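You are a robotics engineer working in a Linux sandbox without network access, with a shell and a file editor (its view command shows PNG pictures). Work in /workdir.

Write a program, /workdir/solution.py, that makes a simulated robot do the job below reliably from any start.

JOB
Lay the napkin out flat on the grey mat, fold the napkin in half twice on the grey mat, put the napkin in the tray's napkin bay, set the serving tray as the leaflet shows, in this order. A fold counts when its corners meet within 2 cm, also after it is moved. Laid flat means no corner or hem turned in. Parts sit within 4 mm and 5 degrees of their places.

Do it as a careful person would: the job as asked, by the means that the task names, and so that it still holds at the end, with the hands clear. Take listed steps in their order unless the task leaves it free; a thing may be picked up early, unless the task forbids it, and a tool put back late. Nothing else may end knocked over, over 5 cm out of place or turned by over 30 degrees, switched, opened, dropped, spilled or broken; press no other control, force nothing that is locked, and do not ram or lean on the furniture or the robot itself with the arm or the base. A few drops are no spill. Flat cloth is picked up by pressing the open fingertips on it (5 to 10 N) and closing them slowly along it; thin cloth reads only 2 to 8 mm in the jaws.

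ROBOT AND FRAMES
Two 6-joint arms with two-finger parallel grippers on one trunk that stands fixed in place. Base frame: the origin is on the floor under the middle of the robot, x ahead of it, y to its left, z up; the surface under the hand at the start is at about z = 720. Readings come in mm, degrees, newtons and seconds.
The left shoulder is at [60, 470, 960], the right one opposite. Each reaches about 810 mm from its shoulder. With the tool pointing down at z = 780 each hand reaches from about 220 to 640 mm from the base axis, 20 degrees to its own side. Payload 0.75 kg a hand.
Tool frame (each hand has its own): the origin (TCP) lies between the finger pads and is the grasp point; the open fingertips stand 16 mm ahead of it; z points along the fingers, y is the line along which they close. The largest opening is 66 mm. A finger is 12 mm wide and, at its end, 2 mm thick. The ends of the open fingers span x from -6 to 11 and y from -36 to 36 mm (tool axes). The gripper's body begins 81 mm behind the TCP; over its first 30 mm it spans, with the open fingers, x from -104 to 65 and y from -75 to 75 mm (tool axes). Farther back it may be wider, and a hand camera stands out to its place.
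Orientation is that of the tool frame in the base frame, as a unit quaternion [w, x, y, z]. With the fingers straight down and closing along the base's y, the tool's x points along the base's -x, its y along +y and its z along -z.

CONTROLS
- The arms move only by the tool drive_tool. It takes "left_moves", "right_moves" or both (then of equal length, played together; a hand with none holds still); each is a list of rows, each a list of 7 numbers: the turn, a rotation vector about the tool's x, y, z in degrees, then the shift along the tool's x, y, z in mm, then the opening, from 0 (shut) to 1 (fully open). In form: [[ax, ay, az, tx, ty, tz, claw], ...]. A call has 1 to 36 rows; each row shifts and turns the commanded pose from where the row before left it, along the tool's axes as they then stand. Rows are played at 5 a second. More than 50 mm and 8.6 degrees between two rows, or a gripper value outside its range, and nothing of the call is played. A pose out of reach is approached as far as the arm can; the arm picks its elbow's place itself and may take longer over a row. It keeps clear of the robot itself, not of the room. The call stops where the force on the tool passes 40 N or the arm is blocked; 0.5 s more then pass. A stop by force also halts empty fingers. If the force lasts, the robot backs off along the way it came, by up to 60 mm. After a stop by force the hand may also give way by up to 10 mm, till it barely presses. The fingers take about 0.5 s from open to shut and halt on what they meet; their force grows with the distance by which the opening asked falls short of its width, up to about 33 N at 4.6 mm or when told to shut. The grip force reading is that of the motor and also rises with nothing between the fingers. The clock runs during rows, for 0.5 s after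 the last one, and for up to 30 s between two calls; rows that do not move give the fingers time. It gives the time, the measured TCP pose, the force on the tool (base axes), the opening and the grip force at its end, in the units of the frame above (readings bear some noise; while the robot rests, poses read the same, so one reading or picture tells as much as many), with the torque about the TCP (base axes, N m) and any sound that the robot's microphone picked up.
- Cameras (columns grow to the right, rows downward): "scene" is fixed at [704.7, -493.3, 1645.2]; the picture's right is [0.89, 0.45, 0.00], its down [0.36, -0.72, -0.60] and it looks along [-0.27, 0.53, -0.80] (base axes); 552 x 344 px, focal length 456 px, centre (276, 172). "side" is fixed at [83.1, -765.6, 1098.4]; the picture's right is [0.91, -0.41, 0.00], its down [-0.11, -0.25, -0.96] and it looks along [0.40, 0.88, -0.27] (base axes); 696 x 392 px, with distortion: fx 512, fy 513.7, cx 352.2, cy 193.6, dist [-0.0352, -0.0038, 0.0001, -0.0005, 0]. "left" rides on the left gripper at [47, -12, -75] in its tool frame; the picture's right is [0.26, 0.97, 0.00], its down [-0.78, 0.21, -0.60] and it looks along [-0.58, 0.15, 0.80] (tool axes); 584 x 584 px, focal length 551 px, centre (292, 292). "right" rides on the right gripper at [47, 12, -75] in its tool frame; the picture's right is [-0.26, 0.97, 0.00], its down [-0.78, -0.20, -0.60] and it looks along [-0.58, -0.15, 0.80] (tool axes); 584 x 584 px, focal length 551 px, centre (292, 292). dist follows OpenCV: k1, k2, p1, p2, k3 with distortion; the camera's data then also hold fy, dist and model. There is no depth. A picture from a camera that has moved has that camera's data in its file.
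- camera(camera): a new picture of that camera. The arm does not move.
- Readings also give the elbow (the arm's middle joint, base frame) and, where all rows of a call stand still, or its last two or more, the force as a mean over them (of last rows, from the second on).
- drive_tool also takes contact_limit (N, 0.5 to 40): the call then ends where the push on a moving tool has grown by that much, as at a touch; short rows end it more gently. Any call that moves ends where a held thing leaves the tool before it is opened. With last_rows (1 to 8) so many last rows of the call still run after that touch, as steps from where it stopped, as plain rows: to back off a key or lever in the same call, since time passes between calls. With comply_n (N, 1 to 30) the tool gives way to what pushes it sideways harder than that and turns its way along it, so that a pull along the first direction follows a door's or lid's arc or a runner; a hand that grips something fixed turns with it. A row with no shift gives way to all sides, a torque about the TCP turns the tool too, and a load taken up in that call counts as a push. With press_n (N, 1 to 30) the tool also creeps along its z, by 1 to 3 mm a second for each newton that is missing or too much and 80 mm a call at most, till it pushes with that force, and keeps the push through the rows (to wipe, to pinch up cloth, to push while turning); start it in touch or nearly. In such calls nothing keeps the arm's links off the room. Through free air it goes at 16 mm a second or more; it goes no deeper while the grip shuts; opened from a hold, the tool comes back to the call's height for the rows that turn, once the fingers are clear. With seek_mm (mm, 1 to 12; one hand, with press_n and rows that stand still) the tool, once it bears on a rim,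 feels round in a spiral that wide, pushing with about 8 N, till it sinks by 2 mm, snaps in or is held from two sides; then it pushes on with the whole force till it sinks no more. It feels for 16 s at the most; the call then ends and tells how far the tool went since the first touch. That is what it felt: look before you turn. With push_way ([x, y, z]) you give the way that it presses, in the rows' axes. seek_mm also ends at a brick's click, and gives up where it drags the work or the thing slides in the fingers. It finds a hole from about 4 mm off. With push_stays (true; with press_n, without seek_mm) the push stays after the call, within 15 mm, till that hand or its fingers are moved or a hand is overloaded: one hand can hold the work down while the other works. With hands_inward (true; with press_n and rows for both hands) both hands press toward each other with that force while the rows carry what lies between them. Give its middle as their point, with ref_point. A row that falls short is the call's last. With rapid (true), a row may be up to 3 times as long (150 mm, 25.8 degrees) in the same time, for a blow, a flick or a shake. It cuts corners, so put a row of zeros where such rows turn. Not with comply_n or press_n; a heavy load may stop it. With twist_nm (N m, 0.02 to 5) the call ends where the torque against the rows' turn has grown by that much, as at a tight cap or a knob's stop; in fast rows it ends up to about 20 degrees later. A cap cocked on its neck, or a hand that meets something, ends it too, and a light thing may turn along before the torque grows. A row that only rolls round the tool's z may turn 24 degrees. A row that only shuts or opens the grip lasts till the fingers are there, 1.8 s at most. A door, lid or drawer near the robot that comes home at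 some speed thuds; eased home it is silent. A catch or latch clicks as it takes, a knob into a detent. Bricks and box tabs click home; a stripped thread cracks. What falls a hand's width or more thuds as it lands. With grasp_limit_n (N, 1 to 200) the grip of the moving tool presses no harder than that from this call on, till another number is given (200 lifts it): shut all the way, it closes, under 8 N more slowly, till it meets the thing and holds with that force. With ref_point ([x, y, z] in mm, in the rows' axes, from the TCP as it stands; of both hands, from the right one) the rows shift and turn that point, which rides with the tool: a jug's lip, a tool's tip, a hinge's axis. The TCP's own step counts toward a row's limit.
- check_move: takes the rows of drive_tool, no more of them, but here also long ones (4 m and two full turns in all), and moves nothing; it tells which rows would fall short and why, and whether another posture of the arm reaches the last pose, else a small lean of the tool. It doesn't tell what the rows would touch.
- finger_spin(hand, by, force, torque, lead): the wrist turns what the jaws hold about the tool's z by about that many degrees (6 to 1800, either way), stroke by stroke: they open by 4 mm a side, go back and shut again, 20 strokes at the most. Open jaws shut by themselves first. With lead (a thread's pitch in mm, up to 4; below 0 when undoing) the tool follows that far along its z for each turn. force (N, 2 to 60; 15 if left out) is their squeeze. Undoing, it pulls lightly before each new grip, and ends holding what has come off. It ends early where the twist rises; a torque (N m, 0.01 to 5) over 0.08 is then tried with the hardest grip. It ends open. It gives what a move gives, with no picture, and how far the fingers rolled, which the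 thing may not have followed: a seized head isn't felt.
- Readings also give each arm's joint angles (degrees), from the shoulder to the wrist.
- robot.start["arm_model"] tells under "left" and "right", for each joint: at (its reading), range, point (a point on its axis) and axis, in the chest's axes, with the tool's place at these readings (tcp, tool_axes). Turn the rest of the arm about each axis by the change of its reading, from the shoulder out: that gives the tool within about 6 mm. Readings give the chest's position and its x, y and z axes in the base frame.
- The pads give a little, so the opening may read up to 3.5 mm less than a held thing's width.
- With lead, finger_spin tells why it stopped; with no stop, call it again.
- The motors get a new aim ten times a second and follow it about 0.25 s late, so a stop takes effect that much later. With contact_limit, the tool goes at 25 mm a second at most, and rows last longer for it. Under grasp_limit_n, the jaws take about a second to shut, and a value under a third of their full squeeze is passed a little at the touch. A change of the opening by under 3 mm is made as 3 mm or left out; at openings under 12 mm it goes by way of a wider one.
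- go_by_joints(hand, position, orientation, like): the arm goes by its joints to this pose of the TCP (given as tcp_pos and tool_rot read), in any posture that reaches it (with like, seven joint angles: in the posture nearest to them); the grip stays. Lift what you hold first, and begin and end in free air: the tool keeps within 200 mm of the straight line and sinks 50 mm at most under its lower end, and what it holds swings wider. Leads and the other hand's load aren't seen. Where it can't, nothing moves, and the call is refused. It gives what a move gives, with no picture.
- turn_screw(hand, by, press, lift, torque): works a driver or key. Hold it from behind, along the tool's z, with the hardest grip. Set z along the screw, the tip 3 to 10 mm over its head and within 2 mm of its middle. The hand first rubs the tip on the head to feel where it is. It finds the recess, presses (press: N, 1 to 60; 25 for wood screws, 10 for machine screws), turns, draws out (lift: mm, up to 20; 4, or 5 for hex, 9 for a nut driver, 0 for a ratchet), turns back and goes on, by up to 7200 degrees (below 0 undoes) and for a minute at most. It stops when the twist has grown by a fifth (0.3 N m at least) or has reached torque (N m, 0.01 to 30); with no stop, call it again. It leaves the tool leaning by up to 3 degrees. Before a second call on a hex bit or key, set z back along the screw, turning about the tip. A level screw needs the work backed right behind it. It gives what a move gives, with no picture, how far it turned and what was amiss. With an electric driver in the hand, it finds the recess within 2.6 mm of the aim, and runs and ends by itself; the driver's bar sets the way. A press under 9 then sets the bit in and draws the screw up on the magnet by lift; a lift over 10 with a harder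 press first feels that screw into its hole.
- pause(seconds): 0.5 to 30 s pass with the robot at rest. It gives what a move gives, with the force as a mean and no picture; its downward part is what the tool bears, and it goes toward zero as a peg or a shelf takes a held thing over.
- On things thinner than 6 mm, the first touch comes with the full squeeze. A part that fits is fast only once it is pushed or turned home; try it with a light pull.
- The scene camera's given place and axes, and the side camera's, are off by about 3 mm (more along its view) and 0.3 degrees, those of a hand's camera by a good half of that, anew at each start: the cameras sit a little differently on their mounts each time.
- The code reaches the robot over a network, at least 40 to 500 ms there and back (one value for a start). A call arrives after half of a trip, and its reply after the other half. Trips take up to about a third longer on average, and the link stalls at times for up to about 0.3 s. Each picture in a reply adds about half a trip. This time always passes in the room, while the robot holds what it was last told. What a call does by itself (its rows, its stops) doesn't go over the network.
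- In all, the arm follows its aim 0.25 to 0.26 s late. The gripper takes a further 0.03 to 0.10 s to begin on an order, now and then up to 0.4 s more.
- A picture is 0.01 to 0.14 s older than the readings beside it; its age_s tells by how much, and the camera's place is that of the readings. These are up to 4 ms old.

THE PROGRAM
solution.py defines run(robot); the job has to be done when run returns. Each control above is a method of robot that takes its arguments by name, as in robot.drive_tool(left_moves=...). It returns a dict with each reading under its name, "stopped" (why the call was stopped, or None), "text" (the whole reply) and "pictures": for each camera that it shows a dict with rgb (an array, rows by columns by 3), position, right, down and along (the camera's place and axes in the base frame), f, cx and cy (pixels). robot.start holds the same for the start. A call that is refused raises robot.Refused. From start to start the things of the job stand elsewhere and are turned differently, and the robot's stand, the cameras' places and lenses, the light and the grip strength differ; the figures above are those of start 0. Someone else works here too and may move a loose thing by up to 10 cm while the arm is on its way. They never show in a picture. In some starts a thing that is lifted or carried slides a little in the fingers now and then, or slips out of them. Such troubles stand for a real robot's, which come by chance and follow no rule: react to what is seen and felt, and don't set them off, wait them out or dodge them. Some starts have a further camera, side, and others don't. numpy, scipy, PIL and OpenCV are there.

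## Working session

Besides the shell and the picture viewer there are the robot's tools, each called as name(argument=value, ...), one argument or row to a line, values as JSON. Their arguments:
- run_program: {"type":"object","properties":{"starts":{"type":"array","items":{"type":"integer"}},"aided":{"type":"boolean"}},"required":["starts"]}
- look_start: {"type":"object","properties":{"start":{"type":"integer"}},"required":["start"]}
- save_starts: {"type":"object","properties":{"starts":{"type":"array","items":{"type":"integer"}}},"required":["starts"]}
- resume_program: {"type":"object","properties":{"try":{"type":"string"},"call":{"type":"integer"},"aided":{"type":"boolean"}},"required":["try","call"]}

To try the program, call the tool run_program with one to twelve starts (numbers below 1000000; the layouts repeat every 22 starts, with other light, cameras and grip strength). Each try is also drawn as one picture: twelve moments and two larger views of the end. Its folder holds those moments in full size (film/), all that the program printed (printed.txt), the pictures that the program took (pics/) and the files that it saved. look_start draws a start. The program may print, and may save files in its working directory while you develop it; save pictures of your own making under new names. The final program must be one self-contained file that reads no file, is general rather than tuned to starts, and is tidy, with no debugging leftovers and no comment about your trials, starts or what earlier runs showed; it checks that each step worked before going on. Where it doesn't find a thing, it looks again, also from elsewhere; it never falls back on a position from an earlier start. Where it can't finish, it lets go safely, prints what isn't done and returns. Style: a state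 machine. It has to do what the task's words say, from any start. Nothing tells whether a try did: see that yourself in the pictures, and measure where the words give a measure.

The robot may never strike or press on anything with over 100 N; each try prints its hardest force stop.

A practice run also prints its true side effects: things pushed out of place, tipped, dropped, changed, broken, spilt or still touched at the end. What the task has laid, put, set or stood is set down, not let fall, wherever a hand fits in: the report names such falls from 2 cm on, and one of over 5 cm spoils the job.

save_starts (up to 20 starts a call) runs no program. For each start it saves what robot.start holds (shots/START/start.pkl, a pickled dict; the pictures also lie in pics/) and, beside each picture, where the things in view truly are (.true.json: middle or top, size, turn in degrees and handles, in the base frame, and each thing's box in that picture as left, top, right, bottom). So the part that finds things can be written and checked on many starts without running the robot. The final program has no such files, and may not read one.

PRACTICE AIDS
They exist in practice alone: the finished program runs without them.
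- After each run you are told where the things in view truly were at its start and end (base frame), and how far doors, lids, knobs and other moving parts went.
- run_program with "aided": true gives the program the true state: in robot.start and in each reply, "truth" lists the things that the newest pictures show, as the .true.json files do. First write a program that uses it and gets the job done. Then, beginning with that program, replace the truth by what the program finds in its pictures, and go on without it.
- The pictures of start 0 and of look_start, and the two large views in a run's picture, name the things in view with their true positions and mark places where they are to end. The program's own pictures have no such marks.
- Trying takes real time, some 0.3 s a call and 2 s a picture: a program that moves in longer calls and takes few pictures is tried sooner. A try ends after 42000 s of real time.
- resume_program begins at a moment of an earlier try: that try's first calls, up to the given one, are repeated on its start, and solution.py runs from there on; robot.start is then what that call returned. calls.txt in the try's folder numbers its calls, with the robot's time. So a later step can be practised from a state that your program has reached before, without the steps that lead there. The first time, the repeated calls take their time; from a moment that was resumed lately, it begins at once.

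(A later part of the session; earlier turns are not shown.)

run_program(
  starts=[0,3,10,12,18,9],
  aided=true,
)

```text
start 0: the program ran to its end; ended at 382 s after 217 calls; force stops 0; side effects: none; picture: runs/168_start0/film.png
truly, at the start (base frame, mm): napkin middle [333.0, 119.0, 747.0], its own corners [[267.0, 235.0, 727.0], [263.0, 62.0, 727.0], [325.0, 111.0, 797.0], [442.0, 194.0, 727.0]], 21% lying open; grey mat top [468.0, 520.0, 720.0], turned -90.0 degrees; serving tray middle [363.0, 120.0, 730.0], turned -102.0 degrees; oil cruet middle [547.0, -129.0, 767.0], turned -163.0 degrees; yellow stopper middle [545.0, -200.0, 733.0], turned -137.0 degrees; salt pot middle [290.0, -90.0, 743.0], turned 93.0 degrees; blue lid middle [442.0, -228.0, 732.0], turned -61.0 degrees; oregano pot middle [417.0, -126.0, 743.0], turned -5.0 degrees; green lid middle [299.0, -188.0, 732.0], turned -81.0 degrees; pepper pot middle [219.0, -120.0, 743.0], turned 157.0 degrees; black lid middle [228.0, -198.0, 732.0], turned -110.0 degrees; caper jar middle [393.0, -375.0, 753.0], turned -90.0 degrees; olive oil tin middle [262.0, -375.0, 740.0], turned 0.0 degrees; sea salt box middle [483.0, -370.0, 740.0], turned -86.0 degrees; tray leaflet middle [732.0, -8.0, 853.0], turned -90.0 degrees
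truly, at the end (base frame, mm): napkin middle [445.0, 594.0, 737.0], its own corners [[456.0, 730.0, 755.0], [466.0, 631.0, 720.0], [445.0, 392.0, 721.0], [413.0, 496.0, 727.0]], 25% lying open; grey mat top [468.0, 520.0, 720.0], turned -90.0 degrees; tray's napkin bay top [320.0, 130.0, 726.0], turned -102.0 degrees; serving tray middle [359.0, 122.0, 730.0], turned -102.0 degrees; oil cruet middle [547.0, -129.0, 767.0], turned -163.0 degrees; yellow stopper middle [545.0, -200.0, 733.0], turned -137.0 degrees; salt pot middle [490.0, 126.0, 756.0], turned 96.0 degrees; blue lid middle [442.0, -228.0, 732.0], turned -61.0 degrees; oregano pot middle [417.0, -126.0, 743.0], turned -5.0 degrees; green lid middle [299.0, -188.0, 732.0], turned -81.0 degrees; pepper pot middle [219.0, -120.0, 743.0], turned 157.0 degrees; black lid middle [228.0, -198.0, 732.0], turned -110.0 degrees; olive oil tin middle [262.0, -375.0, 740.0], turned 0.0 degrees
truly, parts that move: brown carton left bottom flap turns from 90 (shut) to 0 (open) degrees: 0 at the start, 0 to 0 on the way, 0 at the end; brown carton left wall turns from 90 (shut) to 0 (open) degrees: 2 at the start, 2 to 2 on the way, 2 at the end; brown carton left top flap turns from 90 (shut) to 0 (open) degrees: 0 at the start, 0 to 0 on the way, 0 at the end
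set_part: the salt pot does not go into its place
find_parts: the salt pot is not seen standing on the table
find_parts: the salt pot is not seen standing on the table
find_parts: the salt pot is not seen standing on the table

start 3: the program ran to its end; ended at 468 s after 289 calls; force stops 0; side effects: none; picture: runs/168_start3/film.png
truly, at the start (base frame, mm): napkin middle [459.0, -83.0, 747.0], its own corners [[380.0, 24.0, 727.0], [396.0, -148.0, 727.0], [452.0, -93.0, 797.0], [559.0, 3.0, 727.0]], 21% lying open; grey mat top [568.0, 320.0, 720.0], turned -90.0 degrees; tray's napkin bay top [449.0, -75.0, 726.0], turned -96.0 degrees; serving tray middle [489.0, -79.0, 730.0], turned -96.0 degrees; oil cruet middle [654.0, -321.0, 767.0], turned 137.0 degrees; yellow stopper middle [579.0, -370.0, 733.0], turned 22.0 degrees; salt pot middle [600.0, -454.0, 743.0], turned -26.0 degrees; blue lid middle [311.0, -444.0, 732.0], turned -86.0 degrees; oregano pot middle [478.0, -413.0, 743.0], turned -38.0 degrees; green lid middle [394.0, -305.0, 732.0], turned 136.0 degrees; pepper pot middle [315.0, -332.0, 743.0], turned -85.0 degrees; black lid middle [547.0, -304.0, 732.0], turned 19.0 degrees; olive oil tin middle [362.0, -575.0, 740.0], turned 0.0 degrees; caper jar middle [493.0, -575.0, 753.0], turned -90.0 degrees; sea salt box middle [583.0, -570.0, 740.0], turned -86.0 degrees
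truly, at the end (base frame, mm): napkin middle [546.0, 345.0, 729.0], its own corners [[489.0, 412.0, 733.0], [476.0, 308.0, 724.0], [516.0, 121.0, 721.0], [467.0, 333.0, 721.0]], 32% lying open; grey mat top [568.0, 320.0, 720.0], turned -90.0 degrees; tray's napkin bay top [449.0, -76.0, 726.0], turned -96.0 degrees; serving tray middle [488.0, -80.0, 730.0], turned -96.0 degrees; oil cruet middle [654.0, -321.0, 767.0], turned 137.0 degrees; yellow stopper middle [579.0, -370.0, 733.0], turned 22.0 degrees; salt pot middle [616.0, -59.0, 749.0], turned 8.0 degrees; blue lid middle [311.0, -444.0, 732.0], turned -86.0 degrees; oregano pot middle [613.0, -122.0, 755.0], turned -13.0 degrees; green lid middle [394.0, -305.0, 732.0], turned 136.0 degrees; pepper pot middle [315.0, -332.0, 743.0], turned -85.0 degrees; black lid middle [547.0, -304.0, 732.0], turned 19.0 degrees
truly, parts that move: brown carton left wall turns from 90 (shut) to 0 (open) degrees: 2 at the start, 2 to 2 on the way, 2 at the end; brown carton left top flap turns from 90 (shut) to 0 (open) degrees: 0 at the start, 0 to 0 on the way, 0 at the end
set_part: the oregano pot does not go into its place
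find_parts: the oregano pot is not seen standing on the table
find_parts: the oregano pot is not seen standing on the table
find_parts: the oregano pot is not seen standing on the table

start 10: the program ran to its end; ended at 344 s after 217 calls; force stops 0; side effects: none; picture: runs/168_start10/film.png
truly, at the start (base frame, mm): napkin middle [393.0, 200.0, 747.0], its own corners [[318.0, 310.0, 727.0], [327.0, 138.0, 727.0], [386.0, 191.0, 797.0], [496.0, 282.0, 727.0]], 21% lying open; grey mat top [518.0, 570.0, 720.0], turned -90.0 degrees; tray's napkin bay top [384.0, 209.0, 726.0], turned -98.0 degrees; serving tray middle [423.0, 203.0, 730.0], turned -98.0 degrees; oil cruet middle [350.0, -143.0, 767.0], turned 151.0 degrees; yellow stopper middle [411.0, -47.0, 733.0], turned -2.0 degrees; salt pot middle [269.0, -73.0, 743.0], turned 100.0 degrees; blue lid middle [573.0, -166.0, 732.0], turned -26.0 degrees; oregano pot middle [427.0, -177.0, 743.0], turned 14.0 degrees; green lid middle [478.0, -9.0, 732.0], turned 55.0 degrees; pepper pot middle [255.0, -151.0, 743.0], turned -120.0 degrees; black lid middle [566.0, -64.0, 732.0], turned -8.0 degrees; brown carton back wall middle [368.0, -665.0, 731.0], turned to 178.0 degrees (shut 90.0, open 0.0); brown carton back top flap middle [454.0, -665.0, 731.0], turned to 0.0 degrees (shut 90.0, open 0.0); brown carton right wall middle [368.0, -700.0, 724.0], turned to 2.0 degrees (shut 90.0, open 0.0); brown carton back bottom flap middle [281.0, -665.0, 731.0], turned to 0.0 degrees (shut 90.0, open 0.0)
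truly, at the end (base frame, mm): napkin middle [494.0, 617.0, 730.0], its own corners [[435.0, 672.0, 722.0], [508.0, 674.0, 721.0], [455.0, 371.0, 723.0], [522.0, 569.0, 722.0]], 35% lying open; grey mat top [518.0, 570.0, 720.0], turned -90.0 degrees; tray's napkin bay top [380.0, 210.0, 726.0], turned -98.0 degrees; serving tray middle [420.0, 204.0, 730.0], turned -98.0 degrees; oil cruet middle [350.0, -143.0, 767.0], turned 151.0 degrees; yellow stopper middle [411.0, -47.0, 733.0], turned -2.0 degrees; salt pot middle [548.0, 221.0, 749.0], turned 176.0 degrees; blue lid middle [573.0, -166.0, 732.0], turned -26.0 degrees; oregano pot middle [427.0, -177.0, 743.0], turned 14.0 degrees; green lid middle [478.0, -9.0, 732.0], turned 55.0 degrees; pepper pot middle [255.0, -151.0, 743.0], turned -120.0 degrees; black lid middle [566.0, -64.0, 732.0], turned -8.0 degrees; olive oil tin middle [312.0, -325.0, 740.0], turned 0.0 degrees
truly, parts that move: brown carton back wall turns from 90 (shut) to 0 (open) degrees: 178 at the start, 178 to 178 on the way, 178 at the end; brown carton back top flap turns from 90 (shut) to 0 (open) degrees: 0 at the start, 0 to 0 on the way, 0 at the end; brown carton right wall turns from 90 (shut) to 0 (open) degrees: 2 at the start, 2 to 2 on the way, 2 at the end; brown carton back bottom flap turns from 90 (shut) to 0 (open) degrees: 0 at the start, 0 to 0 on the way, 0 at the end; brown carton left bottom flap turns from 90 (shut) to 0 (open) degrees: 0 at the start, 0 to 0 on the way, 0 at the end; brown carton left wall turns from 90 (shut) to 0 (open) degrees: 2 at the start, 2 to 2 on the way, 2 at the end; brown carton front bottom flap turns from 90 (shut) to 0 (open) degrees: 0 at the start, 0 to 0 on the way, 0 at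 the end; brown carton left top flap turns from 90 (shut) to 0 (open) degrees: 0 at the start, 0 to 0 on the way, 0 at the end
set_part: the salt pot does not go into its place
find_parts: the salt pot is not seen standing on the table
find_parts: the salt pot is not seen standing on the table
find_parts: the salt pot is not seen standing on the table

start 12: the program ran to its end; ended at 261 s after 166 calls; force stops 0; side effects: none; picture: runs/168_start12/film.png
truly, at the start (base frame, mm): napkin middle [470.0, -55.0, 747.0], its own corners [[391.0, 53.0, 727.0], [407.0, -119.0, 727.0], [463.0, -64.0, 797.0], [570.0, 32.0, 727.0]], 21% lying open; grey mat top [568.0, 320.0, 720.0], turned -90.0 degrees; serving tray middle [500.0, -50.0, 730.0], turned -96.0 degrees; oil cruet middle [653.0, -349.0, 767.0], turned -63.0 degrees; yellow stopper middle [638.0, -282.0, 733.0], turned 119.0 degrees; salt pot middle [502.0, -270.0, 743.0], turned -93.0 degrees; blue lid middle [487.0, -378.0, 732.0], turned 43.0 degrees; oregano pot middle [422.0, -300.0, 743.0], turned -60.0 degrees; green lid middle [396.0, -407.0, 732.0], turned -133.0 degrees; pepper pot middle [310.0, -296.0, 743.0], turned 149.0 degrees; black lid middle [301.0, -384.0, 732.0], turned -100.0 degrees; caper jar middle [493.0, -575.0, 753.0], turned -90.0 degrees; olive oil tin middle [362.0, -575.0, 740.0], turned 0.0 degrees; sea salt box middle [583.0, -570.0, 740.0], turned -86.0 degrees
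truly, at the end (base frame, mm): napkin middle [550.0, 378.0, 733.0], its own corners [[510.0, 453.0, 766.0], [519.0, 332.0, 722.0], [539.0, 156.0, 721.0], [528.0, 308.0, 733.0]], 24% lying open; grey mat top [568.0, 320.0, 720.0], turned -90.0 degrees; tray's napkin bay top [459.0, -46.0, 726.0], turned -96.0 degrees; serving tray middle [499.0, -50.0, 730.0], turned -96.0 degrees; oil cruet middle [653.0, -349.0, 767.0], turned -63.0 degrees; yellow stopper middle [638.0, -282.0, 733.0], turned 119.0 degrees; salt pot middle [625.0, -30.0, 749.0], turned -100.0 degrees; blue lid middle [487.0, -378.0, 732.0], turned 43.0 degrees; oregano pot middle [422.0, -300.0, 743.0], turned -60.0 degrees; green lid middle [396.0, -407.0, 732.0], turned -133.0 degrees; pepper pot middle [310.0, -296.0, 743.0], turned 149.0 degrees; black lid middle [301.0, -384.0, 732.0], turned -100.0 degrees
truly, parts that move: brown carton left bottom flap turns from 90 (shut) to 0 (open) degrees: 0 at the start, 0 to 0 on the way, 0 at the end; brown carton left wall turns from 90 (shut) to 0 (open) degrees: 2 at the start, 2 to 2 on the way, 2 at the end
aim_at_seat: the place for the salt pot is not where it was
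find_parts: the salt pot is not seen standing on the table
find_parts: the salt pot is not seen standing on the table
find_parts: the salt pot is not seen standing on the table

start 18: the program ran to its end; ended at 398 s after 222 calls; force stops 0; side effects: none; picture: runs/168_start18/film.png
truly, at the start (base frame, mm): napkin middle [352.0, 164.0, 747.0], its own corners [[247.0, 246.0, 727.0], [307.0, 84.0, 727.0], [348.0, 153.0, 797.0], [425.0, 273.0, 727.0]], 21% lying open; grey mat top [468.0, 520.0, 720.0], turned -90.0 degrees; serving tray middle [379.0, 175.0, 730.0], turned -81.0 degrees; oil cruet middle [503.0, -117.0, 767.0], turned -167.0 degrees; yellow stopper middle [572.0, -83.0, 733.0], turned -58.0 degrees; salt pot middle [423.0, -112.0, 743.0], turned 78.0 degrees; blue lid middle [464.0, -202.0, 732.0], turned -100.0 degrees; oregano pot middle [335.0, -61.0, 743.0], turned 7.0 degrees; green lid middle [235.0, -243.0, 732.0], turned 81.0 degrees; pepper pot middle [320.0, -173.0, 743.0], turned -131.0 degrees; black lid middle [209.0, -98.0, 732.0], turned -131.0 degrees; caper jar middle [393.0, -375.0, 753.0], turned -90.0 degrees; olive oil tin middle [262.0, -375.0, 740.0], turned 0.0 degrees; tray leaflet middle [704.0, -18.0, 853.0], turned -89.0 degrees; sea salt box middle [483.0, -370.0, 740.0], turned -86.0 degrees
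truly, at the end (base frame, mm): napkin middle [443.0, 544.0, 729.0], its own corners [[428.0, 589.0, 767.0], [430.0, 651.0, 721.0], [384.0, 313.0, 748.0], [550.0, 526.0, 721.0]], 30% lying open; grey mat top [468.0, 520.0, 720.0], turned -90.0 degrees; tray's napkin bay top [336.0, 170.0, 726.0], turned -80.0 degrees; serving tray middle [376.0, 177.0, 730.0], turned -80.0 degrees; oil cruet middle [503.0, -117.0, 767.0], turned -167.0 degrees; yellow stopper middle [572.0, -83.0, 733.0], turned -58.0 degrees; salt pot middle [492.0, 230.0, 749.0], turned 143.0 degrees; blue lid middle [464.0, -202.0, 732.0], turned -100.0 degrees; oregano pot middle [335.0, -61.0, 743.0], turned 7.0 degrees; green lid middle [235.0, -243.0, 732.0], turned 81.0 degrees; pepper pot middle [320.0, -173.0, 743.0], turned -131.0 degrees; black lid middle [209.0, -98.0, 732.0], turned -131.0 degrees
truly, parts that move: brown carton left bottom flap turns from 90 (shut) to 0 (open) degrees: 0 at the start, 0 to 0 on the way, 0 at the end; brown carton left wall turns from 90 (shut) to 0 (open) degrees: 2 at the start, 2 to 2 on the way, 2 at the end; brown carton left top flap turns from 90 (shut) to 0 (open) degrees: 0 at the start, 0 to 0 on the way, 0 at the end
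take_part: the salt pot is not where it was
set_part: the salt pot does not go into its place
find_parts: the salt pot is not seen standing on the table
find_parts: the salt pot is not seen standing on the table

start 9: the program ran to its end; ended at 423 s after 249 calls; force stops 0; side effects: none; picture: runs/168_start9/film.png
truly, at the start (base frame, mm): napkin middle [452.0, 27.0, 747.0], its own corners [[361.0, 125.0, 727.0], [395.0, -45.0, 727.0], [446.0, 17.0, 797.0], [541.0, 124.0, 727.0]], 21% lying open; grey mat top [568.0, 420.0, 720.0], turned -90.0 degrees; serving tray middle [480.0, 34.0, 730.0], turned -90.0 degrees; oil cruet middle [582.0, -164.0, 767.0], turned -160.0 degrees; yellow stopper middle [621.0, -247.0, 733.0], turned -64.0 degrees; salt pot middle [481.0, -214.0, 743.0], turned -95.0 degrees; blue lid middle [553.0, -298.0, 732.0], turned -81.0 degrees; oregano pot middle [391.0, -186.0, 743.0], turned -90.0 degrees; green lid middle [440.0, -292.0, 732.0], turned 14.0 degrees; pepper pot middle [313.0, -213.0, 743.0], turned -96.0 degrees; black lid middle [339.0, -299.0, 732.0], turned -102.0 degrees; olive oil tin middle [362.0, -475.0, 740.0], turned 0.0 degrees
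truly, at the end (base frame, mm): napkin middle [553.0, 464.0, 736.0], its own corners [[480.0, 532.0, 722.0], [466.0, 529.0, 721.0], [550.0, 247.0, 726.0], [569.0, 393.0, 732.0]], 23% lying open; grey mat top [568.0, 420.0, 720.0], turned -90.0 degrees; tray's napkin bay top [441.0, 32.0, 726.0], turned -90.0 degrees; serving tray middle [481.0, 33.0, 730.0], turned -90.0 degrees; oil cruet middle [582.0, -164.0, 767.0], turned -160.0 degrees; yellow stopper middle [621.0, -247.0, 733.0], turned -64.0 degrees; salt pot middle [606.0, 65.0, 749.0], turned -43.0 degrees; blue lid middle [553.0, -298.0, 732.0], turned -81.0 degrees; oregano pot middle [391.0, -186.0, 743.0], turned -90.0 degrees; green lid middle [440.0, -292.0, 732.0], turned 14.0 degrees; pepper pot middle [313.0, -213.0, 743.0], turned -96.0 degrees; black lid middle [339.0, -299.0, 732.0], turned -102.0 degrees
truly, parts that move: brown carton left bottom flap turns from 90 (shut) to 0 (open) degrees: 0 at the start, 0 to 0 on the way, 0 at the end; brown carton left wall turns from 90 (shut) to 0 (open) degrees: 2 at the start, 2 to 2 on the way, 2 at the end; brown carton left top flap turns from 90 (shut) to 0 (open) degrees: 0 at the start, 0 to 0 on the way, 0 at the end; brown carton front bottom flap turns from 90 (shut) to 0 (open) degrees: 0 at the start, 0 to 0 on the way, 0 at the end
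set_part: the salt pot does not go into its place
find_parts: the salt pot is not seen standing on the table
find_parts: the salt pot is not seen standing on the table
find_parts: the salt pot is not seen standing on the table
```

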